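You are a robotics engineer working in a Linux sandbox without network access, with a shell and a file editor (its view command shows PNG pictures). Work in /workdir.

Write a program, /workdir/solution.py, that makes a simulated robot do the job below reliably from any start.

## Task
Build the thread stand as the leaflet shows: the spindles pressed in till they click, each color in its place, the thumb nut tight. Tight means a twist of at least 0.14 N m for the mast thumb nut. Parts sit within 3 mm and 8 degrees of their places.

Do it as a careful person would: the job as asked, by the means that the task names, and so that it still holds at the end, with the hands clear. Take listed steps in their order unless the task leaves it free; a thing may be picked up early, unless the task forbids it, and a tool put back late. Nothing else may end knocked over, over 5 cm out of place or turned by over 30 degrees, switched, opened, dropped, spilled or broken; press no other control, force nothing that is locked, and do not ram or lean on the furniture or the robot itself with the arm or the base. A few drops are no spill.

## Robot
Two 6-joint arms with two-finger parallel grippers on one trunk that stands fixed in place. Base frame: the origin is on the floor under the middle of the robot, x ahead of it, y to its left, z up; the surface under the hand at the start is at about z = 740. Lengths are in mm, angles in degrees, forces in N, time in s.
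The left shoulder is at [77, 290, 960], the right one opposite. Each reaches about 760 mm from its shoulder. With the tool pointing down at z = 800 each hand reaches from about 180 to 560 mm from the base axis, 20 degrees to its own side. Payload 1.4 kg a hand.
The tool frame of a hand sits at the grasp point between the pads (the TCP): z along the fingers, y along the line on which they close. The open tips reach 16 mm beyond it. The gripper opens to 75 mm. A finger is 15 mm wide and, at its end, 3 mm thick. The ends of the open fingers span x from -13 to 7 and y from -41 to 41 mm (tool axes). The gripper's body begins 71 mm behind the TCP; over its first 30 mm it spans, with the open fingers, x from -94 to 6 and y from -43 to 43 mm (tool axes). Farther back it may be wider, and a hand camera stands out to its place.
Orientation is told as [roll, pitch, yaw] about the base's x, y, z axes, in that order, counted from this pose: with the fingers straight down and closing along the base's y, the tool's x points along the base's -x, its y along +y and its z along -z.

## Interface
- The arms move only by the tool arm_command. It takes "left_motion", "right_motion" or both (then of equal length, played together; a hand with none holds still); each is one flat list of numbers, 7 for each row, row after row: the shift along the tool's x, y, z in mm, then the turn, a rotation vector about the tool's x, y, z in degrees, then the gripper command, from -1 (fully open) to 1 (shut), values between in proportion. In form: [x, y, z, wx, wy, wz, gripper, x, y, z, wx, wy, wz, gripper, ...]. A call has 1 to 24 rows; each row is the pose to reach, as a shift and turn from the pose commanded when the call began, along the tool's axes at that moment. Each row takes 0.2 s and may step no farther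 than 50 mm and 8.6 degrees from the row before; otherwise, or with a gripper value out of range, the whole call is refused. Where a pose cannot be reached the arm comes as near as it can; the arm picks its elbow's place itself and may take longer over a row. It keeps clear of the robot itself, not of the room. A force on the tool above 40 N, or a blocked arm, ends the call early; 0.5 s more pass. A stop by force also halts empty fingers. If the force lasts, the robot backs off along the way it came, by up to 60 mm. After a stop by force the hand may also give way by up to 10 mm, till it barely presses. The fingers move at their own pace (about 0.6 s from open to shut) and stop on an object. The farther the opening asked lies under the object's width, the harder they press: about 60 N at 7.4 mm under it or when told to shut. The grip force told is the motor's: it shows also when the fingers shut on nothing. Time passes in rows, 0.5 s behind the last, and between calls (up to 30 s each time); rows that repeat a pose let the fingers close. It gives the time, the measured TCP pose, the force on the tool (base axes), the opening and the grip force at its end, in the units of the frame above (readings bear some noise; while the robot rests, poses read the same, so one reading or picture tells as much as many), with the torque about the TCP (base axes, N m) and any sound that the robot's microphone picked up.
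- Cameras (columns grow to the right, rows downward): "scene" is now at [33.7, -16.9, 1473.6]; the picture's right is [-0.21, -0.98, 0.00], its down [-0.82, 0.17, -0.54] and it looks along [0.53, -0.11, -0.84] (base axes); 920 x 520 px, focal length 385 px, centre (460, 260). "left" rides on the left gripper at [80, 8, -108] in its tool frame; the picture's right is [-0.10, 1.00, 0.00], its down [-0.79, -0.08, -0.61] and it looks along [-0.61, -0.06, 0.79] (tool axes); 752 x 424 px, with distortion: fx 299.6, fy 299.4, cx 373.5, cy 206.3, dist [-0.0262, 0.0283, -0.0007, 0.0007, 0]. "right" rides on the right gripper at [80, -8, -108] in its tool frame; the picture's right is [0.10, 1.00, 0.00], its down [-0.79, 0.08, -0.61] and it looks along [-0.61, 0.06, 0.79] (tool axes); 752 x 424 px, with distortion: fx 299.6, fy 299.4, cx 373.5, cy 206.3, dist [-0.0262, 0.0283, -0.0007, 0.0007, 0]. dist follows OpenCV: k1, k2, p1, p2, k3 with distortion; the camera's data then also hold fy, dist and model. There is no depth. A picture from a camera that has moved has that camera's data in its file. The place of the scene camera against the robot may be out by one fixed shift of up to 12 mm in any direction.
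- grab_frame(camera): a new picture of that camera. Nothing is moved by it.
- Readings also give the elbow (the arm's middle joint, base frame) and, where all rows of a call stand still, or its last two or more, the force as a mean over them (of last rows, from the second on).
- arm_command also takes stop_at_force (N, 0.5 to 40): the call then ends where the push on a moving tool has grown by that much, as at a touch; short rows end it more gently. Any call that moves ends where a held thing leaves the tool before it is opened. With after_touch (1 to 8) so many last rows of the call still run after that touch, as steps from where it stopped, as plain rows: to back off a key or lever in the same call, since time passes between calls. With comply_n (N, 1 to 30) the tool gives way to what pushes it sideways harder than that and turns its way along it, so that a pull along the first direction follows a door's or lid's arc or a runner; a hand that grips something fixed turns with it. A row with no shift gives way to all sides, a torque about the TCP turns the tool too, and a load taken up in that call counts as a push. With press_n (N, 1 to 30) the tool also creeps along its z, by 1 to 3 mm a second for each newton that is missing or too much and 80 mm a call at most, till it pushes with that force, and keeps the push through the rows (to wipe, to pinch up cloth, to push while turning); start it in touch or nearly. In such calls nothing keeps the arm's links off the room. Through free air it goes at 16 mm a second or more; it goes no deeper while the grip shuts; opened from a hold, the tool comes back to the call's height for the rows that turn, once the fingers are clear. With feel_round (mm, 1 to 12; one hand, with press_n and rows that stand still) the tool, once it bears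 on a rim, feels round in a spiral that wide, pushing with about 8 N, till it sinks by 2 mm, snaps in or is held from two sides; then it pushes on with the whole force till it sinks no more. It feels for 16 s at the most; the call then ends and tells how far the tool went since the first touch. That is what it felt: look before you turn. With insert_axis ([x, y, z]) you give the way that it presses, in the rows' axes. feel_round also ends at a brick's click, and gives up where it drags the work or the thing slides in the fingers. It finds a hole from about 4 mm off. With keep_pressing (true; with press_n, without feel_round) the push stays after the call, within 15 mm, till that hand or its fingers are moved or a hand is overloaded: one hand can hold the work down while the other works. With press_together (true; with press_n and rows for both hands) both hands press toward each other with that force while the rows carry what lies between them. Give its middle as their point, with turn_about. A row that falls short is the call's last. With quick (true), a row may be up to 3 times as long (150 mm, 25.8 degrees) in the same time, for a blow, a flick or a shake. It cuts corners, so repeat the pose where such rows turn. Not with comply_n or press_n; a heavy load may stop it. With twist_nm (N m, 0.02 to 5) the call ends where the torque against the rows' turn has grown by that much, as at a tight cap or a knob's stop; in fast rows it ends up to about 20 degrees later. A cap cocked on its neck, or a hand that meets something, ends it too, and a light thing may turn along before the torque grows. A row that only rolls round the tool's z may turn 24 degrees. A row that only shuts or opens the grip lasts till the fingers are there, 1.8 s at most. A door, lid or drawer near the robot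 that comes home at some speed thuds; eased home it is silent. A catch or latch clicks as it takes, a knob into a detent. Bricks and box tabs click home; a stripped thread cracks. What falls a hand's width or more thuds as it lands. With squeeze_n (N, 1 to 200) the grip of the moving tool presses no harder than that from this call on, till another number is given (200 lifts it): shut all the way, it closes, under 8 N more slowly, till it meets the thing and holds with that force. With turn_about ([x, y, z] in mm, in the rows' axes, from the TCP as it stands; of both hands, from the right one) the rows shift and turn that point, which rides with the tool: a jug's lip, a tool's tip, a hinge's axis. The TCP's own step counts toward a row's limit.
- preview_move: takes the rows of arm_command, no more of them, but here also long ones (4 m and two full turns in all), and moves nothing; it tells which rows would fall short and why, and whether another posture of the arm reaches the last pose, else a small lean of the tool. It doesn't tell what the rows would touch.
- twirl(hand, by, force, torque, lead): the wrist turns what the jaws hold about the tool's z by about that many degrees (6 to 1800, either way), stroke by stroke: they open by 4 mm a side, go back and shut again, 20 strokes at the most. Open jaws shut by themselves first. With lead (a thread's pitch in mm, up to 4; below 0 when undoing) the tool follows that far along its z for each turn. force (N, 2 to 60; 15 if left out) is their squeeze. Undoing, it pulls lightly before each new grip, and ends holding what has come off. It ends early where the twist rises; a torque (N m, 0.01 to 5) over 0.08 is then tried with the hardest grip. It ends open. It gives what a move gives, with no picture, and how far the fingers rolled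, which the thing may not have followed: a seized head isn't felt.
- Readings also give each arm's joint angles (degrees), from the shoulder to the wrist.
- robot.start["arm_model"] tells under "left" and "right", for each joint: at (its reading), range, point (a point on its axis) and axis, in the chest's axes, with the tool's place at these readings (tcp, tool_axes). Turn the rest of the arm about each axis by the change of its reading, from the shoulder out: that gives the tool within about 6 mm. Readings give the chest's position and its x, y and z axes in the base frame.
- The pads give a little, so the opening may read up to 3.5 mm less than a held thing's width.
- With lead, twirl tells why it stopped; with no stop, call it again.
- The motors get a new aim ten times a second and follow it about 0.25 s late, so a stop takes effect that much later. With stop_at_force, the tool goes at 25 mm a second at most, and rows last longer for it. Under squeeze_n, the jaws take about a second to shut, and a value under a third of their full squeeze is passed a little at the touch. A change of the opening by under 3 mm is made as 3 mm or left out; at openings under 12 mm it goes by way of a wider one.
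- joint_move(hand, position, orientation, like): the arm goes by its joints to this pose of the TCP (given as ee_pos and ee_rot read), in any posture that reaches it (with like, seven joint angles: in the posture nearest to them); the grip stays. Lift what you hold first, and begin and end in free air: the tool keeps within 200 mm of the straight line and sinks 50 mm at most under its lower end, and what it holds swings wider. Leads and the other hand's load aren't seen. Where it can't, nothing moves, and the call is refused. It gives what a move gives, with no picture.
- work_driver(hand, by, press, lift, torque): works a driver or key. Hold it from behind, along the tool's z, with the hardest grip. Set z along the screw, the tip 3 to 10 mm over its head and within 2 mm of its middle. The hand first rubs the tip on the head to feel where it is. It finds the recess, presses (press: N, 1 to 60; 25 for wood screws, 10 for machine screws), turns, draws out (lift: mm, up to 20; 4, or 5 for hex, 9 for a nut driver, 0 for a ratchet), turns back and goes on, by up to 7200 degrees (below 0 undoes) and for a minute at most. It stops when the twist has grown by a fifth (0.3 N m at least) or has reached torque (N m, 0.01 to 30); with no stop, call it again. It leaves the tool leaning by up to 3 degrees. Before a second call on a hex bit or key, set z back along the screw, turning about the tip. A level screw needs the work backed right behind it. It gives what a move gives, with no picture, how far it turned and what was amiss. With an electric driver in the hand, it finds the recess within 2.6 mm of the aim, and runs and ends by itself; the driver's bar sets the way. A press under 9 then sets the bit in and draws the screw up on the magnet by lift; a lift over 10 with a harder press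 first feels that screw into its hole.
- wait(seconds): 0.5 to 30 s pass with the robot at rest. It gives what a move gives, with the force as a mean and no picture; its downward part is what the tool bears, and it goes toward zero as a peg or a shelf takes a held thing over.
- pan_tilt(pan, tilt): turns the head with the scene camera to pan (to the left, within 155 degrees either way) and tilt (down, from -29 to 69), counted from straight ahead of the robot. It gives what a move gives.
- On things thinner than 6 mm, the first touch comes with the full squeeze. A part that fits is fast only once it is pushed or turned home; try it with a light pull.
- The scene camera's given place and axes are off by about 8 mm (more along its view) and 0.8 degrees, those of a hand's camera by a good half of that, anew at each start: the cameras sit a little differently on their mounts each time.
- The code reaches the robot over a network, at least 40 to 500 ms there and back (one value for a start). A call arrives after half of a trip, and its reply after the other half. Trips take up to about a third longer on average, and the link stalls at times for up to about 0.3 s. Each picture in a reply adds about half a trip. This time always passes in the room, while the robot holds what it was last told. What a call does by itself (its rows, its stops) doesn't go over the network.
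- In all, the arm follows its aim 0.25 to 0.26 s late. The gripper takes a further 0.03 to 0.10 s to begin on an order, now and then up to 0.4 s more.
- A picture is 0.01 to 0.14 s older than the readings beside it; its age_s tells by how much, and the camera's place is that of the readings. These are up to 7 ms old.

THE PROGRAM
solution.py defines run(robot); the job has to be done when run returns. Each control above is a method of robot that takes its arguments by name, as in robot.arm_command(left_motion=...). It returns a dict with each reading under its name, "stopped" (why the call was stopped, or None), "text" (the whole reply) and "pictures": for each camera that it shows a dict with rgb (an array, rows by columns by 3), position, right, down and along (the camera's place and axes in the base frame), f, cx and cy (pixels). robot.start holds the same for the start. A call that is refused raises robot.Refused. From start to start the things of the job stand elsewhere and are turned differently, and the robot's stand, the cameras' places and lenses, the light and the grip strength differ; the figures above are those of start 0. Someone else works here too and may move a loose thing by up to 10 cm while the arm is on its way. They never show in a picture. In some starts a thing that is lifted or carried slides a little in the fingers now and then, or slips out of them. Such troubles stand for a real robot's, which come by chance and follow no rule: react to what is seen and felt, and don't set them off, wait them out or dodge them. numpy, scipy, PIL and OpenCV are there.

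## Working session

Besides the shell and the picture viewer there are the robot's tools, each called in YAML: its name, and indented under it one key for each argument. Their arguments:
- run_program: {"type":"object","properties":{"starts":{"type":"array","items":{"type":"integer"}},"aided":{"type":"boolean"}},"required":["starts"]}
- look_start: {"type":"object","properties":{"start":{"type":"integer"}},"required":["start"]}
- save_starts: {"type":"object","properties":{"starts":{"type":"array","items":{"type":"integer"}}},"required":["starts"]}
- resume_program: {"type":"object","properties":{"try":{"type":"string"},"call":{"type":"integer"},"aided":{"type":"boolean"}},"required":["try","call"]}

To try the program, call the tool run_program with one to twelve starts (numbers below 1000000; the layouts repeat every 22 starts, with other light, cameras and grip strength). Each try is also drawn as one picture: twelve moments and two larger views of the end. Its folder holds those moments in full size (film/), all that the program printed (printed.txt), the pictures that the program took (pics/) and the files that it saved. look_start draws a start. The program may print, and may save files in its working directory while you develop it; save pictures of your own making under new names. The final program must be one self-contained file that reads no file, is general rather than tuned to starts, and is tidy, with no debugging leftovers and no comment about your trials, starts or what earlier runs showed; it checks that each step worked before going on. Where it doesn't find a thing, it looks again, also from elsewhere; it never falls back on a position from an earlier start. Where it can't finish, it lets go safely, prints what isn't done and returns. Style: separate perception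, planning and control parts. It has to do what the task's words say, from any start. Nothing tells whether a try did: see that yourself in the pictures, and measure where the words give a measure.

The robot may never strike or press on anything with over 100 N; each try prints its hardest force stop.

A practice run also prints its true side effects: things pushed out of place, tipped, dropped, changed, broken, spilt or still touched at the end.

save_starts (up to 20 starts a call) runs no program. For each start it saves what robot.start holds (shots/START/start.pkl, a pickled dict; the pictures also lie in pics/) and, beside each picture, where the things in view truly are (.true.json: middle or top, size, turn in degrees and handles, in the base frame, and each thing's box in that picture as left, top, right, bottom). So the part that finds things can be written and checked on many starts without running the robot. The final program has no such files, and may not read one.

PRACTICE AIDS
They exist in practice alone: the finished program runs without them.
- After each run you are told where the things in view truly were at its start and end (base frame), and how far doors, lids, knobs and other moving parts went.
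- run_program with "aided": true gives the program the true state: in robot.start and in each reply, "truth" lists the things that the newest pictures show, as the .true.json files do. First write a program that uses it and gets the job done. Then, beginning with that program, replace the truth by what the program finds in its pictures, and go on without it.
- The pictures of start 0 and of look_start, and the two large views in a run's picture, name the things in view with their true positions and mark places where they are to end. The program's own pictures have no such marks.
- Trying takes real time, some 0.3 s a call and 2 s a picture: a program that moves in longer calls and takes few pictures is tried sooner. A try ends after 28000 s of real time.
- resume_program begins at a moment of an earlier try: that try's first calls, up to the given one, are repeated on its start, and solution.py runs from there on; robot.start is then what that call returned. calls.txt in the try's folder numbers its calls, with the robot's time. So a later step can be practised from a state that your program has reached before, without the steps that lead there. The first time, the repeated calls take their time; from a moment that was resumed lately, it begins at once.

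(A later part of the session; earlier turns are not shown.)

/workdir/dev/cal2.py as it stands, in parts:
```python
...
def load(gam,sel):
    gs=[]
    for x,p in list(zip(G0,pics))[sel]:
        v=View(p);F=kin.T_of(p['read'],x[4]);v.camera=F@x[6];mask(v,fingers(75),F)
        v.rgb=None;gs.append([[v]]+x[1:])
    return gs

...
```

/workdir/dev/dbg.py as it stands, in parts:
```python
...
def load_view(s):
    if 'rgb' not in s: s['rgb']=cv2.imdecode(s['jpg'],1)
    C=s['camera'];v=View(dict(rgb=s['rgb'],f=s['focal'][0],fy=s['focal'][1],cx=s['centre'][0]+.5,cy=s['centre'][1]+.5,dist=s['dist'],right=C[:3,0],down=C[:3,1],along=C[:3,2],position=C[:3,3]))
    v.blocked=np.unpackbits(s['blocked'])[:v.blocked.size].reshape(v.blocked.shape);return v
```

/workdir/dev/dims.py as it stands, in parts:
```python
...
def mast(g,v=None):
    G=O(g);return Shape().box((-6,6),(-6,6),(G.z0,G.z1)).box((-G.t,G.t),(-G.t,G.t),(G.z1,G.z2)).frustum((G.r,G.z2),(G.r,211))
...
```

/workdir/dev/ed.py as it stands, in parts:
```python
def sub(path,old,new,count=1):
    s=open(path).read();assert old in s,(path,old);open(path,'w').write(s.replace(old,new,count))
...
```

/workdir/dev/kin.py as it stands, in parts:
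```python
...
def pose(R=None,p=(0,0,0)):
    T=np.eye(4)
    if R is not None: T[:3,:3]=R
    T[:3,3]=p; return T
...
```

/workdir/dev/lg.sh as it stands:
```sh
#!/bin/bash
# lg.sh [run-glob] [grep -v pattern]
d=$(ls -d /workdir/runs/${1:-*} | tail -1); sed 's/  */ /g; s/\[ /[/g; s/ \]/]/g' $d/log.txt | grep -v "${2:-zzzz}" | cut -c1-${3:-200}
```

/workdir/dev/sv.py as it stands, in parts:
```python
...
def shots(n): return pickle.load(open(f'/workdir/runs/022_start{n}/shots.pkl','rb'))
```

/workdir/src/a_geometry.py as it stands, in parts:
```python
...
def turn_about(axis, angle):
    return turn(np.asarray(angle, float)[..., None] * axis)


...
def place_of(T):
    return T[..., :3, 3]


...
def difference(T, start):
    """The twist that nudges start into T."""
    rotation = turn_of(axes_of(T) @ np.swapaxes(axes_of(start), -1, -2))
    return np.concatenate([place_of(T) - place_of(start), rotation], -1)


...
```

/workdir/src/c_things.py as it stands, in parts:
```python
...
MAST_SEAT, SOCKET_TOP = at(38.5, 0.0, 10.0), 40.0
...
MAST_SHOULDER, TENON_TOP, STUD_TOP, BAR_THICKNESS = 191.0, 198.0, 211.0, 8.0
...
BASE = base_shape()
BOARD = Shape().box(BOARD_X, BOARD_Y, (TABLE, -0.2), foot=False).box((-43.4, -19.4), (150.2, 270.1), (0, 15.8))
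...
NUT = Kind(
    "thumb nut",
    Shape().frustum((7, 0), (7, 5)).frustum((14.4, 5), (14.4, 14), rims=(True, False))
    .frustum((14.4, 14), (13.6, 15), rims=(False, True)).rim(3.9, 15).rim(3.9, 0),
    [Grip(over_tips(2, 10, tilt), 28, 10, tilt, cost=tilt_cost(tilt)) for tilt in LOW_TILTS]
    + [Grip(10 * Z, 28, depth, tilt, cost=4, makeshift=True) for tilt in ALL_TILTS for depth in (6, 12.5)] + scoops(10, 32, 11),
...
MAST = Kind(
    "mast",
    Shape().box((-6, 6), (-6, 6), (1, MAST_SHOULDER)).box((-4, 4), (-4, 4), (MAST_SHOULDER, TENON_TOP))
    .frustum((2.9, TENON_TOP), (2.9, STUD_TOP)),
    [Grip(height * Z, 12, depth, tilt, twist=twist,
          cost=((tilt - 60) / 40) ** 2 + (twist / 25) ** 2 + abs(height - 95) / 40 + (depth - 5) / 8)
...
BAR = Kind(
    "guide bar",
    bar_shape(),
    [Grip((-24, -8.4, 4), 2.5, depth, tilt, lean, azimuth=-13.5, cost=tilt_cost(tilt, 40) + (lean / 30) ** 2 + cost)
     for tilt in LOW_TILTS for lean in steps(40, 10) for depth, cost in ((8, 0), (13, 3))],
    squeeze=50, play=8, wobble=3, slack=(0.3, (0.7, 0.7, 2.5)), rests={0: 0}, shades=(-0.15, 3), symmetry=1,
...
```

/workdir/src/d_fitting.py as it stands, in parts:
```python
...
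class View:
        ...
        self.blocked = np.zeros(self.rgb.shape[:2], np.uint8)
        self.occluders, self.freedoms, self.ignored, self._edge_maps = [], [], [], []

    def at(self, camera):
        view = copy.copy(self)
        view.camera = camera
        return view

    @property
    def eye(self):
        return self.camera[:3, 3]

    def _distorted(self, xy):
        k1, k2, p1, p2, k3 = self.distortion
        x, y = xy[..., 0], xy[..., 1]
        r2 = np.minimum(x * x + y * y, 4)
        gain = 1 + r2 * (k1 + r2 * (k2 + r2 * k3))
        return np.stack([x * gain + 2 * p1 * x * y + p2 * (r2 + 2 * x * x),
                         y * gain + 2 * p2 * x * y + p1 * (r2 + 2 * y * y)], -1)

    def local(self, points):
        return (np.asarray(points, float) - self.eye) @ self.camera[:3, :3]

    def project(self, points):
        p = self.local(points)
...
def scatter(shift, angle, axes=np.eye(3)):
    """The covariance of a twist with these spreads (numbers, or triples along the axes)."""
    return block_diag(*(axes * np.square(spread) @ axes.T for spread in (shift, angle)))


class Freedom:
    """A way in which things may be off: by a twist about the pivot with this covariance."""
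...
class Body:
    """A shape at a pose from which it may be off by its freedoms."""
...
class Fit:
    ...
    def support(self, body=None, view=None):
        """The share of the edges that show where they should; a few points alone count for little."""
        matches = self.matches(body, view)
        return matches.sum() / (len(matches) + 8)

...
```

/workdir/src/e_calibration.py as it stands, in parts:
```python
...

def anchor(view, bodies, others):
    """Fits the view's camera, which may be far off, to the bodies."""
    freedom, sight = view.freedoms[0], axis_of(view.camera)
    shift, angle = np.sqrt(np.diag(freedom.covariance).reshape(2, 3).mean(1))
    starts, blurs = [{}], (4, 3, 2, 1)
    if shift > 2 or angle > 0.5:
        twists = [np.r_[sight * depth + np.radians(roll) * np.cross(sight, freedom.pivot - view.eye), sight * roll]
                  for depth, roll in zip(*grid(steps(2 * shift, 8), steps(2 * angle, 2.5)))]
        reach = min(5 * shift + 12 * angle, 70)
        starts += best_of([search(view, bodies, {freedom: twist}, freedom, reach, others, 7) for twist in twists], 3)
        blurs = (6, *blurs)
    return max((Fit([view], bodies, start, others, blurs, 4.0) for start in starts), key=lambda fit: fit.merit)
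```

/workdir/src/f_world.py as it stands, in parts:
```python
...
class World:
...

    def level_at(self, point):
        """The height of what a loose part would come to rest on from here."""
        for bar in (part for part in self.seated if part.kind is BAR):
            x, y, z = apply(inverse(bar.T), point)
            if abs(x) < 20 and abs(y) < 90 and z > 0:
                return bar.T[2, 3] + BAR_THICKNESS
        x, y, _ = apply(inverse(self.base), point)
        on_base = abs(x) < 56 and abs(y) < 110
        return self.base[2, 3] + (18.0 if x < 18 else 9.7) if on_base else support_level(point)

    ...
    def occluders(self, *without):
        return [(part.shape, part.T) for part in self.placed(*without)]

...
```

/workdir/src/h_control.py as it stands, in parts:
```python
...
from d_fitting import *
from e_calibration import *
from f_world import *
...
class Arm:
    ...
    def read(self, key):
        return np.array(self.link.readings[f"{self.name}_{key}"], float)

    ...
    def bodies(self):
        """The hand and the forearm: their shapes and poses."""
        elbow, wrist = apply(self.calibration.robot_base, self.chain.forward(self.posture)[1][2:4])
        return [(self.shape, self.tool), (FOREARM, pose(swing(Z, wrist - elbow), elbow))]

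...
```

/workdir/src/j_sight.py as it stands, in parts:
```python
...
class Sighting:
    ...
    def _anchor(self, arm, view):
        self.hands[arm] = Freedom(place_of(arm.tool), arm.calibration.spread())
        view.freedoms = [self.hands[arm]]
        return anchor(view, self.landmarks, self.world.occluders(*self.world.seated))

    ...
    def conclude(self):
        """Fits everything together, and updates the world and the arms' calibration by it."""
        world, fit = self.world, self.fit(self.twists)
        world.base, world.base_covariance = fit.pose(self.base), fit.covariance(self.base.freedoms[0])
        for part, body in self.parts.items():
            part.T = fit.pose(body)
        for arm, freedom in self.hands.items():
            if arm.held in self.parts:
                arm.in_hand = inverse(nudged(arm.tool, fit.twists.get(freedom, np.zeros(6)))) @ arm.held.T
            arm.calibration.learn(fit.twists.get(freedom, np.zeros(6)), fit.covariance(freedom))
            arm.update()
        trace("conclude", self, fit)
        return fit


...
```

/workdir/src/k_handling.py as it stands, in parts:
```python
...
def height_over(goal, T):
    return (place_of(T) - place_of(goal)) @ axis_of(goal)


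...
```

```bash
cd /workdir; cat dev/solution_dev.py dev/build.py; dev/lg.sh "029_start10" "look" 220 | head -90
```

```text
import sys;sys.path[:0]=['/workdir/src','/workdir/dev']
import n_job,tracing,traceback
def run(robot):
    try: n_job.run(tracing.Spy(robot))
    except Exception: tracing.log(traceback.format_exc());print(traceback.format_exc())
    finally: tracing.log('END',tracing.STATE['clock']);tracing.save()
"joins src/ into one self-contained file: build.py [out]"
import sys,glob,re,ast
HEAD='''"""Builds the thread stand as its leaflet shows.

The file goes from geometry and models through perception and planning to control; the job itself comes last.
"""
'''
imports,bodies=set(),[]
for f in sorted(glob.glob('/workdir/src/*.py')):
    lines=[]
    for l in open(f).read().split('\n'):
        if re.match(r'(from|import) ',l):
            if not re.match(r'from ([a-z]_\w+|tracing) import',l): imports.add(l)
        elif not re.match(r'\s*trace\(',l): lines.append(l)
    bodies.append('\n'.join(lines).strip('\n'))
froms={}
for l in imports:
    if l.startswith('from'): m,n=re.match(r'from (\S+) import (.*)',l).groups();froms.setdefault(m,set()).update(n.split(', '))
every=sorted(l for l in imports if l.startswith('import'))+[f"from {m} import {', '.join(sorted(n))}" for m,n in sorted(froms.items())]
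std=[l for l in every if not re.search('numpy|scipy|cv2',l)]
text=HEAD+'\n'+'\n'.join(std)+'\n\n'+'\n'.join(l for l in every if l not in std)+'\n\n'+'\n\n\n'.join(bodies)+'\n'
tree=ast.parse(text);names=[n.name for n in tree.body if isinstance(n,(ast.FunctionDef,ast.ClassDef))]
assert len(names)==len(set(names)),[n for n in names if names.count(n)>1]
defs=[n.name for n in ast.walk(tree) if isinstance(n,(ast.FunctionDef,ast.ClassDef))]+re.findall(r'^([A-Z_]+) =',text,re.M)
print('unused:',[n for n in set(defs) if not n.startswith('__') and n!='run' and len(re.findall(r'\b'+n+r'\b',text))<2])
assert 'trace' not in text
open(sys.argv[1] if len(sys.argv)>1 else '/workdir/solution.py','w').write(text);print(text.count('\n'),'lines; longest',max(map(len,text.split('\n'))))
#667 gap 6.08 skew -0.6 bar[6.5 1. 204.] y-91.0 t0 nut[37.5 1. 222.] y127.0 t0 base[-0.5 1. 20.] y-90.0 t0
#669 gap 6.01 skew -0.4 bar[6.5 1. 204.] y-91.0 t0 nut[37.5 1. 222.] y127.0 t0 base[-0.5 1. 20.] y-90.0 t0
#672 gap 6.22 skew 0.1 bar[6.5 1. 204.] y-91.0 t0 nut[37.5 1. 222.] y127.0 t0 base[-0.5 1. 20.] y-90.0 t0
#674 gap 6.10 skew 0.2 bar[6.5 1. 204.] y-91.0 t0 nut[37.5 1. 222.] y127.0 t0 base[-0.5 1. 20.] y-90.0 t0
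#676 stroke 20 False turned -111 dz -2.6 M [0.05 -0.06 0.02] w 26.7
#678 stroke 20 False turned -111 dz -2.4 M [0.1 -0.05 0.02] w 26.7
#682 stroke 20 False turned -110 dz -2.8 M [0.05 0.08 0.04] w 27.0
#685 stroke 20 False turned -110 dz -3.6 M [0.03 -0.08 0.04] w 26.4
#687 gap 4.70 skew -1.9 bar[7.5 2. 204.] y-93.0 t0 nut[37.5 1. 220.] y53.0 t0 base[-0.5 1. 20.] y-90.0 t0
#690 stroke 20 False turned -110 dz -3.9 M [0.05 -0.09 0.04] w 27.0
#694 stroke 20 False turned -111 dz -2.6 M [0.02 0.03 0.03] w 27.0
#698 stroke 20 False turned -110 dz -4.1 M [0.08 -0.02 0.02] w 26.7
#701 stroke 20 False turned -110 dz -2.2 M [0.04 -0.03 0.02] w 27.0
#703 gap 3.69 skew -0.6 bar[6.5 2. 204.] y-91.0 t0 nut[37.5 1. 219.] y-26.0 t0 base[-0.5 1. 20.] y-90.0 t0
#705 stroke 20 False turned -110 dz -1.3 M [0.03 -0.05 0.03] w 27.0
#708 stroke 20 False turned -111 dz -7.0 M [0.05 -0.05 0.04] w 26.7
#711 stroke 20 False turned -110 dz -5.2 M [0.14 0.03 0.03] w 27.3
#714 stroke 20 False turned -111 dz -3.2 M [-0.02 -0.05 0.04] w 27.0
#716 gap 2.46 skew -2.2 bar[6.5 2. 204.] y-93.0 t0 nut[37.5 1. 218.] y-104.0 t0 base[-0.5 1. 20.] y-90.0 t0
#720 stroke 20 False turned -111 dz -1.5 M [0.04 0. 0.02] w 26.4
#724 stroke 20 False turned -110 dz -2.5 M [0.07 -0.03 0.03] w 27.0
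#726 gap 1.29 skew -0.7 bar[7.5 3. 204.] y-94.0 t0 nut[37.5 1. 217.] y37.0 t0 base[-0.5 1. 20.] y-90.0 t0
#728 stroke 20 False turned -111 dz -2.2 M [0.08 -0.02 0.06] w 26.7
#730 gap 1.37 skew -2.6 bar[6.5 2. 204.] y-93.0 t0 nut[37.5 1. 217.] y-72.0 t0 base[-0.5 1. 20.] y-90.0 t0
#732 stroke 20 False turned -111 dz -1.3 M [-0.02 0.09 0.] w 26.7
#734 gap 1.08 skew -0.1 bar[6.5 2. 204.] y-93.0 t0 nut[37.5 1. 217.] y178.0 t0 base[-0.5 1. 20.] y-90.0 t0
#736 stroke 20 False turned -111 dz -1.5 M [-0.01 -0.09 0.05] w 27.0
#738 gap 0.17 skew -0.3 bar[6.5 2. 204.] y-93.0 t0 nut[37.5 0. 217.] y68.0 t0 base[-0.5 1. 20.] y-90.0 t0
#738 STEP run down clock 1549.8 real 2124 cpu 6
#740 stroke 20 False turned -110 dz -0.8 M [0. 0.03 0.07] w 26.7
#742 gap -0.51 skew -0.2 bar[7.5 3. 204.] y-93.0 t0 nut[37.5 1. 216.] y-41.0 t0 base[-0.5 1. 20.] y-90.0 t0
#744 stroke 20 False turned -110 dz -3.2 M [0.07 0. 0.01] w 26.7
#746 gap -0.33 skew -2.9 bar[7.5 2. 204.] y-93.0 t0 nut[37.5 1. 216.] y-151.0 t0 base[-0.5 1. 20.] y-90.0 t0
#750 stroke 20 False turned -111 dz -1.9 M [0.05 -0.07 0.03] w 27.0
#752 gap -0.32 skew -0.6 bar[7.5 3. 204.] y-94.0 t0 nut[37.5 1. 216.] y99.0 t0 base[-0.5 1. 20.] y-90.0 t0
#754 ! arm_command stopped in row 15 (right hand): the torque grew by the amount asked; the commanded pose is now the measured one
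#755 stroke 20 True turned -66 dz -1.8 M [-0.01 0.03 0.01] w 26.7
#757 gap -0.37 skew -0.1 bar[7.5 2. 204.] y-93.0 t0 nut[37.5 1. 215.] y34.0 t0 base[-0.5 1. 20.] y-90.0 t0
#759 stroke 32 False turned -23 dz -1.3 M [-0.01 0.02 0.26] w 26.4
#761 gap -0.67 skew 0.0 bar[7.5 3. 204.] y-94.0 t0 nut[37.5 1. 215.] y20.0 t0 base[-0.5 1. 20.] y-90.0 t0
#762 ! arm_command stopped in row 17 (right hand): the torque grew by the amount asked; the commanded pose is now the measured one
#763 stroke 32 True turned -15 dz 1.3 M [-0.01 0.1 0.12] w 26.7
#765 gap -1.08 skew 0.0 bar[7.5 3. 204.] y-95.0 t0 nut[37.5 1. 215.] y7.0 t0 base[-0.5 1. 20.] y-90.0 t0
#770 shown [('bobbin', np.float64(0.54)), ('mast', np.float64(0.71)), ('spindle', np.float64(0.4)), ('spindle', np.float64(0.0)), ('spindle', np.float64(0.0)), ('cone holder', np.float64(0.0)), ('cone holder', np.float64
#775 END 1668.1
```

```bash
cd /workdir; cat dev/ov.py; dev/lg.sh "029_start10" "zzz" 200 | grep -B1 "gap" | grep look | head -30
```

```text
"ov.py run idx cols scale [box]: shots with the fitted items"
import sys;sys.path[:0]=['/workdir/src','/workdir/dev']
from dbg import *
from c_things import *
SH={k.name:k.shape for k in (BOBBIN,NUT,HOLDER,CONE,SPINDLE,MAST,BAR)};SH['base']=BASE
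S=pickle.load(open(sys.argv[1]+'/shots.pkl','rb'));idx=eval(sys.argv[2]);cols=int(sys.argv[3]);sc=float(sys.argv[4]);box=eval(sys.argv[5]) if len(sys.argv)>5 else None
ims=[]
for i in idx:
    v=load_view(S[i]);its=[(BOARD,np.eye(4))]+[(SH[n],T) for n,T in S[i]['items']]
    b=box
    if box and len(box)==2: b=around(v,box[0],box[1])
    ims.append(draw(v,its,sc,b,S[i]['cam']!='scene',f"{i} {S[i]['tag']}",its))
mont(ims,cols,'/workdir/v/m.png')
#667 look 0 r sup 0.70/68 0.39/25 0.69/178 0.69/86 ign 11 tw [0. -0.2 -0.1 -0.1 0. -0.]
#669 look 1 r sup 0.69/58 0.52/34 0.69/210 0.64/96 ign 11 tw [0.1 -0.2 0.5 -0. 0. -0.]
#672 look 2 r sup 0.69/138 0.49/37 0.63/169 0.50/100 ign 11 tw [-0.3 -0. 1. -0. 0. 0.1]
#674 look 3 r sup 0.67/68 0.27/4 0.33/9 0.74/55 0.61/124 0.51/86 ign 9 tw [-4.1 -2.9 0.4 -0.2 0.2 0.]
#687 look 4 r sup 0.59/53 0.13/3 0.22/5 0.54/145 0.50/97 ign 12 tw [-1.7 0.5 0.3 0.1 0. 0.1]
#703 look 5 r sup 0.68/54 0.00/2 0.34/10 0.61/147 0.52/97 ign 11 tw [-0.5 0. -0. -0. 0. 0.]
#716 look 6 r sup 0.68/56 0.60/21 0.64/157 0.52/96 ign 11 tw [-0.6 -0.1 0.1 -0. -0. -0.1]
#726 look 7 r sup 0.70/54 0.04/7 0.32/137 0.47/98 ign 12 tw [0. 0.1 0. 0. -0. 0.]
#730 look 8 r sup 0.68/62 0.59/20 0.37/18 0.59/158 0.51/98 ign 10 tw [-0.6 -0.4 0.1 -0. 0. -0.]
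#734 look 9 r sup 0.68/57 0.20/6 0.31/138 0.49/98 ign 12 tw [0.1 0.1 -0.3 -0. 0. -0.]
#738 look 10 r sup 0.69/57 0.18/16 0.29/137 0.49/85 ign 12 tw [-0.1 0.1 0.2 0. 0. 0.]
#742 look 11 r sup 0.68/62 0.01/1 0.31/10 0.25/134 0.51/88 ign 11 tw [-0.2 -0.2 -0.1 -0. 0. 0.]
#746 look 12 r sup 0.66/67 0.59/24 0.38/12 0.57/147 0.55/86 ign 10 tw [-0.8 -0.2 0.4 0. 0.1 -0.]
#752 look 13 r sup 0.68/55 0.12/11 0.28/129 0.50/86 ign 12 tw [0.2 -0. 0. -0. -0. -0.]
#757 look 14 r sup 0.67/67 0.05/2 0.32/21 0.26/137 0.54/85 ign 11 tw [-0. -0.2 -0.3 -0. -0. 0.]
#761 look 15 r sup 0.62/76 0.13/5 0.35/39 0.25/133 0.48/83 ign 12 tw [-0.8 -0. -0.2 -0. 0.1 0.]
#765 look 16 r sup 0.63/73 0.15/4 0.30/24 0.24/132 0.54/84 ign 12 tw [-0. -0. 0. 0. -0. -0.]
```

```bash
cd /workdir; export OMP_NUM_THREADS=1; python3 dev/ov.py runs/029_start10 "[0,10,12,16]" 2 1.2
```

```text
(no output)
```

View /workdir/v/m.png

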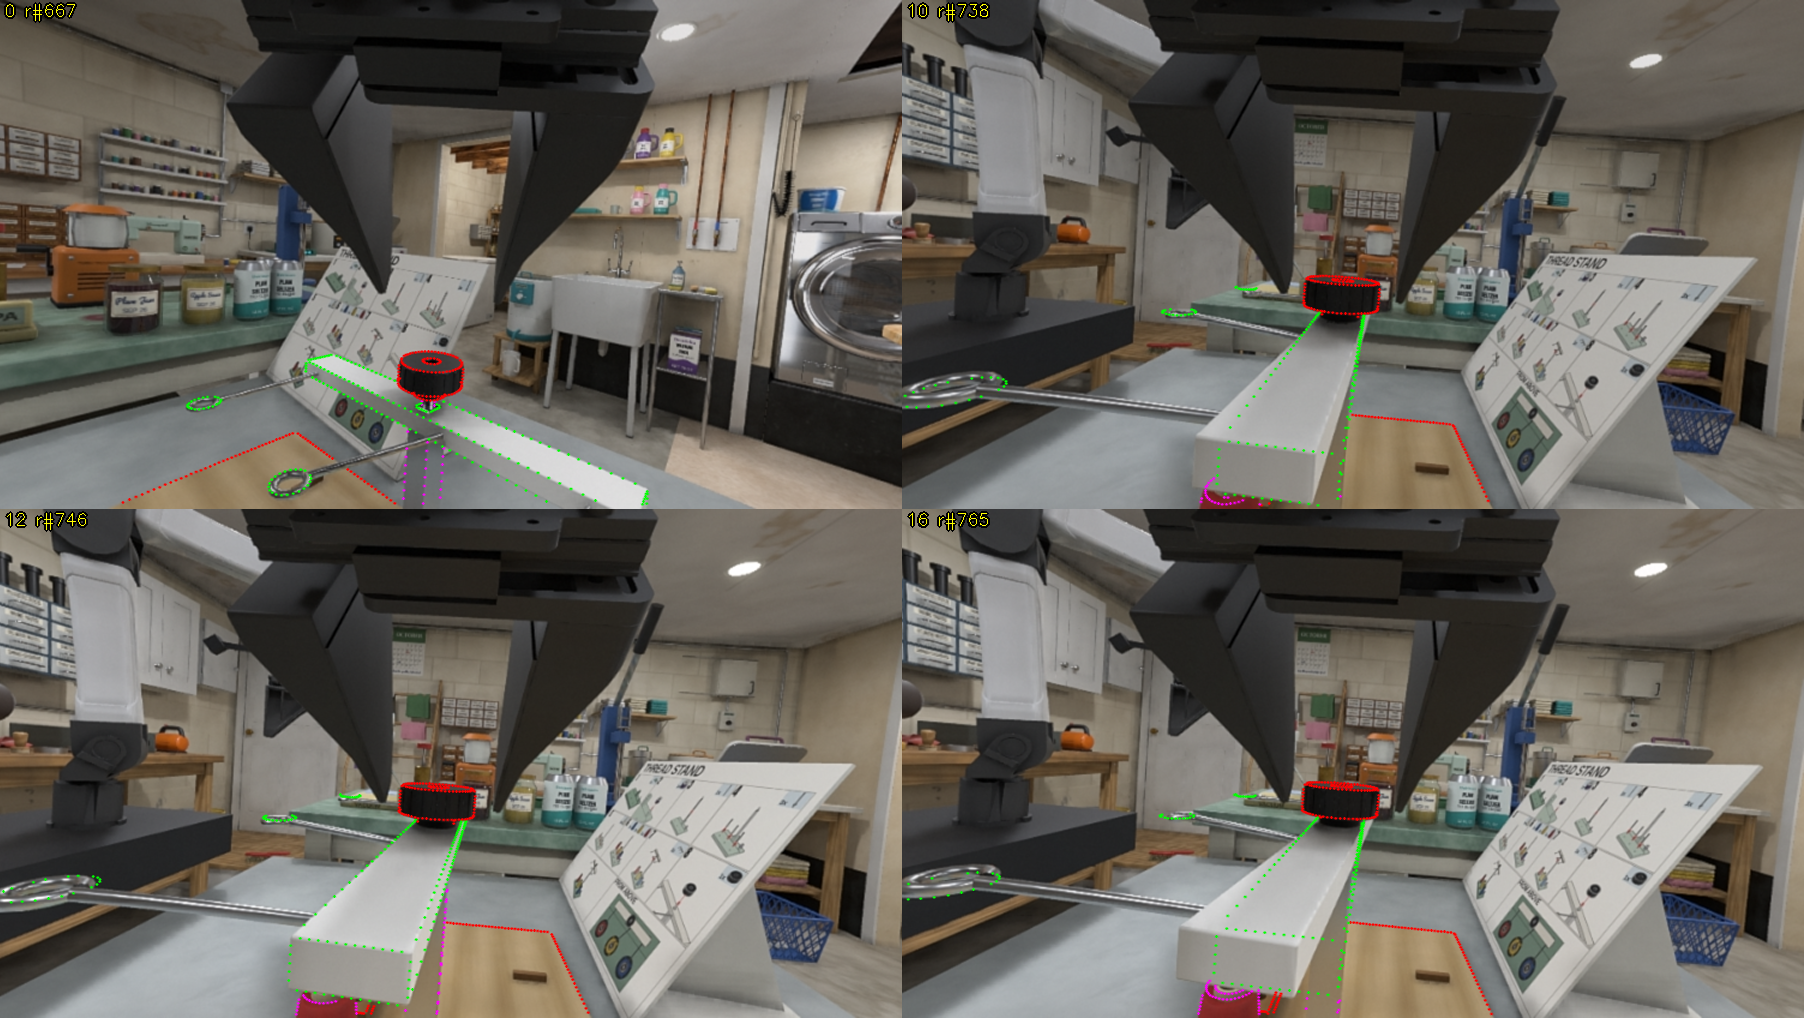

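```bash
cd /workdir; for d in runs/0*; do if grep -q "stroke" $d/log.txt 2>/dev/null; then echo "== $d"; sed 's/  */ /g; s/\[ /[/g; s/ \]/]/g' $d/log.txt | grep "gap\|^#[0-9]* bar\|run down\|True turned" | sed 's/nut\[.*//; s/ t0//' | tail -9 | cut -c1-100; fi; done 2>&1 | tail -90
```

```text
== runs/024_start8
#711 STEP run down clock 1445.2 real 2587 cpu 92
#715 gap 0.54 skew -0.8 bar[4.5 1. 204.] y-91.0 
#720 gap 0.29 skew -0.1 bar[4.5 1. 204.] y-91.0 
#724 gap 0.02 skew 0.4 bar[4.5 1. 204.] y-91.0 
#727 stroke 20 True turned -53 dz -0.0 M [0.03 0.01 -0.01] w 26.9
#729 gap 0.03 skew 1.1 bar[4.5 1. 204.] y-90.0 
#732 gap 0.01 skew -0.1 bar[4.5 1. 204.] y-91.0 
#734 stroke 32 True turned -2 dz 1.3 M [0.05 -0.01 0.06] w 26.6
#736 gap 0.14 skew -0.7 bar[4.5 2. 204.] y-92.0 
== runs/027_start2
#651 gap 0.97 skew -0.4 bar[6.5 2. 204.] y-92.0 
#652 STEP run down clock 1599.5 real 2631 cpu 133
#656 gap 0.64 skew -1.8 bar[6.5 2. 204.] y-93.0 
#661 gap 0.28 skew -2.2 bar[6.5 3. 204.] y-94.0 
#665 gap -0.08 skew -1.9 bar[6.5 3. 204.] y-94.0 
#668 stroke 20 True turned -56 dz -0.8 M [0.03 -0.03 -0.04] w 26.8
#670 gap -0.16 skew -0.8 bar[6.5 2. 204.] y-92.0 
#673 stroke 32 True turned -4 dz -1.1 M [0.09 0.06 0.07] w 26.8
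#675 gap -0.17 skew -2.3 bar[6.5 3. 204.] y-94.0 
== runs/027_start4
#778 gap 1.09 skew 1.5 bar[7.5 -1. 204.] y-89.0 
#779 STEP run down clock 1870.5 real 2998 cpu 160
#782 gap 0.63 skew -0.5 bar[7.5 0. 204.] y-90.0 
#786 gap 0.37 skew -1.3 bar[7.5 1. 204.] y-91.0 
#791 gap 0.26 skew -1.2 bar[7.5 1. 204.] y-91.0 
#793 stroke 20 True turned -54 dz 0.2 M [0.02 -0.05 0.02] w 27.0
#795 gap 0.36 skew 0.6 bar[6.5 0. 204.] y-90.0 
#799 stroke 32 True turned -21 dz -1.0 M [0.05 0.03 0.05] w 26.5
#801 gap 0.06 skew -1.6 bar[7.5 1. 204.] y-92.0 
== runs/029_start10
#738 STEP run down clock 1549.8 real 2124 cpu 6
#742 gap -0.51 skew -0.2 bar[7.5 3. 204.] y-93.0 
#746 gap -0.33 skew -2.9 bar[7.5 2. 204.] y-93.0 
#752 gap -0.32 skew -0.6 bar[7.5 3. 204.] y-94.0 
#755 stroke 20 True turned -66 dz -1.8 M [-0.01 0.03 0.01] w 26.7
#757 gap -0.37 skew -0.1 bar[7.5 2. 204.] y-93.0 
#761 gap -0.67 skew 0.0 bar[7.5 3. 204.] y-94.0 
#763 stroke 32 True turned -15 dz 1.3 M [-0.01 0.1 0.12] w 26.7
#765 gap -1.08 skew 0.0 bar[7.5 3. 204.] y-95.0 
```

```bash
cd /workdir; for r in 027_start2 027_start4 024_start8; do echo == $r; sed 's/  */ /g; s/\[ /[/g; s/ \]/]/g' runs/$r/log.txt | grep "gap\| bar [-0-9]" | sed 's/nut\[[^]]*\] y[-0-9.]*//; s/ t0//g' | tail -17 | cut -c1-120; done
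```

```text
== 027_start2
#571 gap 6.17 skew -0.0 bar[5.5 0. 204.] y-90.0  base[-1.5 1. 20.] y-90.0
#573 gap 6.36 skew 0.4 bar[5.5 0. 204.] y-90.0  base[-1.5 1. 20.] y-90.0
#575 gap 6.33 skew 0.4 bar[5.5 0. 204.] y-90.0  base[-1.5 1. 20.] y-90.0
#587 gap 4.94 skew -2.8 bar[6.5 3. 204.] y-93.0  base[-1.5 1. 20.] y-90.0
#602 gap 3.76 skew -3.8 bar[6.5 3. 204.] y-95.0  base[-1.5 1. 20.] y-90.0
#614 gap 2.57 skew -3.6 bar[6.5 3. 204.] y-95.0  base[-1.5 1. 20.] y-90.0
#626 gap 1.57 skew -4.1 bar[6.5 3. 204.] y-95.0  base[-1.5 1. 20.] y-90.0
#631 gap 1.23 skew -4.0 bar[6.5 4. 204.] y-95.0  base[-1.5 1. 20.] y-90.0
#635 gap 0.94 skew -3.4 bar[6.5 3. 204.] y-95.0  base[-1.5 1. 20.] y-90.0
#646 bar -0.34384510920261596
#649 gap 0.74 skew -0.6 bar[6.5 2. 204.] y-92.0  base[-1.5 1. 20.] y-90.0
#651 gap 0.97 skew -0.4 bar[6.5 2. 204.] y-92.0  base[-1.5 1. 20.] y-90.0
#656 gap 0.64 skew -1.8 bar[6.5 2. 204.] y-93.0  base[-1.5 1. 20.] y-90.0
#661 gap 0.28 skew -2.2 bar[6.5 3. 204.] y-94.0  base[-1.5 1. 20.] y-90.0
#665 gap -0.08 skew -1.9 bar[6.5 3. 204.] y-94.0  base[-1.5 1. 20.] y-90.0
#670 gap -0.16 skew -0.8 bar[6.5 2. 204.] y-92.0  base[-1.5 1. 20.] y-90.0
#675 gap -0.17 skew -2.3 bar[6.5 3. 204.] y-94.0  base[-1.5 1. 20.] y-90.0
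== 027_start4
#697 gap 6.57 skew -0.2 bar[6.5 0. 204.] y-91.0  base[-0.5 0. 20.] y-90.0
#699 gap 6.06 skew -0.6 bar[6.5 0. 204.] y-91.0  base[-0.5 0. 20.] y-90.0
#713 gap 4.73 skew 2.3 bar[7.5 -1. 204.] y-88.0  base[-0.5 0. 20.] y-90.0
#727 gap 3.57 skew 1.0 bar[7.5 0. 204.] y-89.0  base[-0.5 0. 20.] y-90.0
#739 gap 2.31 skew 0.8 bar[7.5 0. 204.] y-89.0  base[-0.5 0. 20.] y-90.0
#747 gap 1.98 skew 0.4 bar[7.5 0. 204.] y-90.0  base[-0.5 0. 20.] y-90.0
#752 gap 1.99 skew -0.8 bar[6.5 0. 204.] y-91.0  base[-0.5 0. 20.] y-90.0
#756 gap 1.02 skew 0.2 bar[7.5 0. 204.] y-90.0  base[-0.5 0. 20.] y-90.0
#760 gap 0.69 skew -0.5 bar[7.5 0. 204.] y-91.0  base[-0.5 0. 20.] y-90.0
#773 bar 1.1980853749733371
#776 gap 1.35 skew 1.5 bar[7.5 -1. 204.] y-89.0  base[-0.5 0. 20.] y-90.0
#778 gap 1.09 skew 1.5 bar[7.5 -1. 204.] y-89.0  base[-0.5 0. 20.] y-90.0
#782 gap 0.63 skew -0.5 bar[7.5 0. 204.] y-90.0  base[-0.5 0. 20.] y-90.0
#786 gap 0.37 skew -1.3 bar[7.5 1. 204.] y-91.0  base[-0.5 0. 20.] y-90.0
#791 gap 0.26 skew -1.2 bar[7.5 1. 204.] y-91.0  base[-0.5 0. 20.] y-90.0
#795 gap 0.36 skew 0.6 bar[6.5 0. 204.] y-90.0  base[-0.5 0. 20.] y-90.0
#801 gap 0.06 skew -1.6 bar[7.5 1. 204.] y-92.0  base[-0.5 0. 20.] y-90.0
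== 024_start8
#624 gap 6.36 skew -0.0 bar[4.5 1. 204.] y-89.0  base[-3.5 1. 20.] y-90.0
#626 gap 6.41 skew 0.1 bar[4.5 1. 204.] y-89.0  base[-3.5 1. 20.] y-90.0
#639 gap 5.04 skew -2.2 bar[5.5 2. 204.] y-92.0  base[-3.5 1. 20.] y-90.0
#656 gap 3.88 skew -2.6 bar[4.5 2. 204.] y-93.0  base[-3.5 1. 20.] y-90.0
#672 gap 2.55 skew -2.9 bar[4.5 2. 204.] y-93.0  base[-3.5 1. 20.] y-90.0
#684 gap 1.60 skew -2.7 bar[4.5 2. 204.] y-93.0  base[-3.5 1. 20.] y-90.0
#689 gap 1.31 skew -2.5 bar[4.5 2. 204.] y-93.0  base[-3.5 1. 20.] y-90.0
#693 gap 0.99 skew -3.3 bar[4.5 3. 204.] y-94.0  base[-3.5 1. 20.] y-90.0
#705 bar 0.6306865637704454
#708 gap 0.81 skew 0.2 bar[4.5 1. 204.] y-90.0  base[-3.5 1. 20.] y-90.0
#710 gap 0.92 skew 0.3 bar[4.5 1. 204.] y-90.0  base[-3.5 1. 20.] y-90.0
#715 gap 0.54 skew -0.8 bar[4.5 1. 204.] y-91.0  base[-3.5 1. 20.] y-90.0
#720 gap 0.29 skew -0.1 bar[4.5 1. 204.] y-91.0  base[-3.5 1. 20.] y-90.0
#724 gap 0.02 skew 0.4 bar[4.5 1. 204.] y-91.0  base[-3.5 1. 20.] y-90.0
#729 gap 0.03 skew 1.1 bar[4.5 1. 204.] y-90.0  base[-3.5 1. 20.] y-90.0
#732 gap 0.01 skew -0.1 bar[4.5 1. 204.] y-91.0  base[-3.5 1. 20.] y-90.0
#736 gap 0.14 skew -0.7 bar[4.5 2. 204.] y-92.0  base[-3.5 1. 20.] y-90.0
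```

```bash
cd /workdir; cat dev/ed.py; cat dev/dbg.py | head -30; python3 - <<'E'
import sys;sys.path[:0]=['dev']
from ed import *
sub('e_calibration','''def anchor(view, bodies, others):
    """Fits the view's camera, which may be far off, to the bodies."""''','''def anchor(view, bodies, others, guesses):
    """Fits the view's camera, which may be far off, to the bodies; guesses are more twists to start from."""''')
sub('e_calibration','starts, blurs = [{}], (4, 3, 2, 1)','starts, blurs = [{}, *guesses], (4, 3, 2, 1)')
sub('j_sight','''        return anchor(view, self.landmarks, self.world.occluders(*self.world.seated))''','''        skews = [{self.parts[bar].freedoms[0]: np.r_[0, 0, 0, 0, 0, angle]} for bar in self.world.bars for angle in (-4, -2, 2, 4)]
        return anchor(view, self.landmarks, self.world.occluders(*self.world.seated), skews)''')
sub('j_sight','''            part.T = fit.pose(body)
        for arm''','''            part.T = fit.pose(body)
        for bar in world.bars:
            bar.place.offset = pose(turn_about(Z, world.skew_of(bar)), place_of(bar.place.offset))
        for arm''')
sub('f_world','''        for bar in (part for part in self.seated if part.kind is BAR):''','''        for bar in self.bars:''')
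sub('f_world','''    def level_at(self, point):''','''    @property
    def bars(self):
        """The guide bar, once it sits on the mast."""
        return [part for part in self.seated if part.kind is BAR]

    def skew_of(self, part):
        return difference(part.T, self.base)[5]

    def level_at(self, point):''')
E
```

```text
def sub(path,old,new,count=1):
    s=open(path).read();assert old in s,(path,old);open(path,'w').write(s.replace(old,new,count))
def between(path,a,b,new):
    s=open(path).read();i=s.index(a);j=s.index(b,i) if b else len(s);open(path,'w').write(s[:i]+new+s[j:])
import sys,pickle,cv2,numpy as np
sys.path[:0]=['/workdir/src','/workdir/dev']
from a_geometry import *
from c_shapes import *
from d_fitting import *
from mont import mont,lab
np.set_printoptions(precision=2,suppress=True,linewidth=170)
def draw(view,items,scale=1.,box=None,flip=True,text='',others=()):
    im=view.rgb.clip(0,255).astype(np.uint8)
    if box is None: box=(0,0,im.shape[1],im.shape[0])
    x0,y0,x1,y1=[int(v) for v in box]
    im=cv2.copyMakeBorder(im,400,400,400,400,cv2.BORDER_CONSTANT)[y0+400:y1+400,x0+400:x1+400]
    im=cv2.resize(im,None,fx=scale,fy=scale,interpolation=cv2.INTER_CUBIC)
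    cols=[(255,0,0),(0,255,255),(255,0,255),(0,255,0),(255,255,0)]
    for k,(shape,T) in enumerate(items):
        p,px,n=visible_edges(view,shape,T,[o for o in others if o[1] is not T])
        for u,v in (px-(x0,y0)+.5)*scale-.5: cv2.circle(im,(int(round(u*4)),int(round(v*4))),3,cols[k%5],-1,cv2.LINE_AA,2)
    if flip: im=im[::-1,::-1]
    return lab(im,text)
def around(view,p,r):
    u,v=view.project(np.array(p,float));return (int(u-r),int(v-r),int(u-r)+2*r,int(v-r)+2*r)
def refine(make,g,groups,prior,gsig=3.,blurs=(2,1,.7,.6,.6),others=lambda T:(),gap=3.):
    """make(g,view)->Shape; groups: list of [views,T,expected]; joint fit of the shape numbers g (dict) and the poses"""
    names=list(g);g0=np.array([g[n] for n in names],float);x=g0.copy();K=len(x)
    for blur in blurs:
        H=np.eye(K)/gsig**2;b=-(x-g0)/gsig**2;back=[];rs=[]
        for grp in groups:
            views,T,exp=grp[:3];Js=[];Os=[];Cs=[]
            for v in views:
                sh=make(dict(zip(names,x)),v);eye=apply(inverse(T),v.eye);sp=gap/v.scale(T[:3,3])Traceback (most recent call last):
  File "<stdin>", line 3, in <module>
  File "/workdir/dev/ed.py", line 2, in sub
    s=open(path).read();assert old in s,(path,old);open(path,'w').write(s.replace(old,new,count))
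      ~~~~^^^^^^
FileNotFoundError: [Errno 2] No such file or directory: 'e_calibration'
```

```bash
cd /workdir; cat > dev/ed.py <<'E'
def P(p): return p if '/' in p else f'/workdir/src/{p}.py'
def sub(path,old,new,count=1):
    path=P(path);s=open(path).read();assert old in s,(path,old);open(path,'w').write(s.replace(old,new,count))
def between(path,a,b,new):
    path=P(path);s=open(path).read();i=s.index(a);j=s.index(b,i) if b else len(s);open(path,'w').write(s[:i]+new+s[j:])
E
python3 - <<'E'
import sys;sys.path[:0]=['dev']
from ed import *
sub('e_calibration','''def anchor(view, bodies, others):
    """Fits the view's camera, which may be far off, to the bodies."""''','''def anchor(view, bodies, others, guesses):
    """Fits the view's camera, which may be far off, to the bodies; guesses are more twists to start from."""''')
sub('e_calibration','starts, blurs = [{}], (4, 3, 2, 1)','starts, blurs = [{}, *guesses], (4, 3, 2, 1)')
sub('j_sight','''        return anchor(view, self.landmarks, self.world.occluders(*self.world.seated))''','''        skews = [{self.parts[bar].freedoms[0]: np.r_[0, 0, 0, 0, 0, angle]} for bar in self.world.bars for angle in (-4, -2, 2, 4)]
        return anchor(view, self.landmarks, self.world.occluders(*self.world.seated), skews)''')
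sub('j_sight','''            part.T = fit.pose(body)
        for arm''','''            part.T = fit.pose(body)
        for bar in world.bars:
            bar.place.offset = pose(turn_about(Z, world.skew_of(bar)), place_of(bar.place.offset))
        for arm''')
sub('f_world','''        for bar in (part for part in self.seated if part.kind is BAR):''','''        for bar in self.bars:''')
sub('f_world','''    def level_at(self, point):''','''    @property
    def bars(self):
        """The guide bar, once it sits on the mast."""
        return [part for part in self.seated if part.kind is BAR]

    def skew_of(self, part):
        return difference(part.T, self.base)[5]

    def level_at(self, point):''')
E
grep -n "def load_view" -A12 dev/dbg.py; ls runs/027_start10/ runs/029_start10; grep -n "anchor(" src/*.py
```

```text
52:def load_view(s):
53-    if 'rgb' not in s: s['rgb']=cv2.imdecode(s['jpg'],1)
54-    C=s['camera'];v=View(dict(rgb=s['rgb'],f=s['focal'][0],fy=s['focal'][1],cx=s['centre'][0]+.5,cy=s['centre'][1]+.5,dist=s['dist'],right=C[:3,0],down=C[:3,1],along=C[:3,2],position=C[:3,3]))
55-    v.blocked=np.unpackbits(s['blocked'])[:v.blocked.size].reshape(v.blocked.shape);return v
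runs/027_start10/:
calls.txt
cp_67.pkl
film.png
log.txt
printed.txt
solution.py

runs/029_start10:
calls.txt
film.png
log.txt
printed.txt
shots.pkl
solution.py
src/e_calibration.py:104:def anchor(view, bodies, others, guesses):
src/i_survey.py:194:        fit = anchor(seen, bodies, [])
src/j_sight.py:52:        fit = self._anchor(arm, view)
src/j_sight.py:55:            fit = self._anchor(arm, view)
src/j_sight.py:63:    def _anchor(self, arm, view):
src/j_sight.py:67:        return anchor(view, self.landmarks, self.world.occluders(*self.world.seated), skews)
```

```bash
cd /workdir; export OMP_NUM_THREADS=1 OPENBLAS_NUM_THREADS=1; sed -i 's/def anchor(view, bodies, others, guesses):/def anchor(view, bodies, others, guesses=()):/' src/e_calibration.py
cat > /tmp/t1.py <<'E'
import sys;sys.path[:0]=['/workdir/src','/workdir/dev']
from dbg import *
from n_job import *
import time
S=pickle.load(open('/workdir/runs/029_start10/shots.pkl','rb'))
base=dict(S[2]['items'])['base']
skew=0
for i in range(3,17):
    v=load_view(S[i]);its=dict(S[i]['items'])
    B=Body(BASE,base,Freedom(place_of(base),scatter((.5,.5,0),(0,0,.3))))
    def sb(kind,T,host): return Body(kind.shape,T,Freedom(place_of(T),scatter(*kind.slack)),*host.freedoms)
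    M=sb(MAST,base@MAST_SEAT,B);R=sb(BAR,M.T@pose(turn_about(Z,skew),(0,0,MAST_SHOULDER)),M);N=sb(NUT,pose(np.eye(3),(*R.T[:2,3],its['thumb nut'][2,3])),R)
    v.freedoms=[Freedom(place_of(N.T),scatter(1,.3))]
    t=time.time()
    f=anchor(v,[Body(BOARD,np.eye(4)),B,M,R,N],[],[{R.freedoms[0]:np.r_[0,0,0,0,0,a]} for a in(-4,-2,2,4)])
    skew=difference(f.pose(R),f.pose(B))[5]
    print(i,'skew %.1f sup %.2f'%(skew,f.support(R)),'base %.1f'%difference(f.pose(B),np.eye(4))[5],'gap %.2f'%(height_over(f.pose(R),f.pose(N))-8),[(t['yaw']) for t in S[i]['truth'] if t['name']=='guide bar'],'%.1fs'%(time.time()-t))
E
python3 /tmp/t1.py
```

```text
3 skew 0.1 sup 0.62 base -0.3 gap 6.09 [-91.0] 0.3s
4 skew -1.9 sup 0.55 base -0.3 gap 4.64 [-93.0] 0.2s
5 skew -0.7 sup 0.61 base -0.3 gap 3.47 [-91.0] 0.2s
6 skew -2.4 sup 0.64 base -0.3 gap 2.48 [-93.0] 0.2s
7 skew -3.4 sup 0.63 base -0.3 gap 1.74 [-94.0] 0.2s
8 skew -2.6 sup 0.58 base -0.3 gap 1.31 [-93.0] 0.2s
9 skew -2.5 sup 0.59 base -0.2 gap 0.93 [-93.0] 0.2s
10 skew -3.0 sup 0.59 base -0.3 gap 0.41 [-93.0] 0.2s
11 skew -3.1 sup 0.58 base -0.3 gap 0.55 [-93.0] 0.2s
12 skew -2.6 sup 0.60 base -0.3 gap 0.11 [-93.0] 0.2s
13 skew -3.6 sup 0.60 base -0.3 gap -0.03 [-94.0] 0.2s
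14 skew -2.7 sup 0.58 base -0.2 gap -0.22 [-93.0] 0.2s
15 skew -3.6 sup 0.63 base -0.3 gap -0.30 [-94.0] 0.2s
16 skew -4.1 sup 0.64 base -0.3 gap -0.16 [-95.0] 0.2s
```

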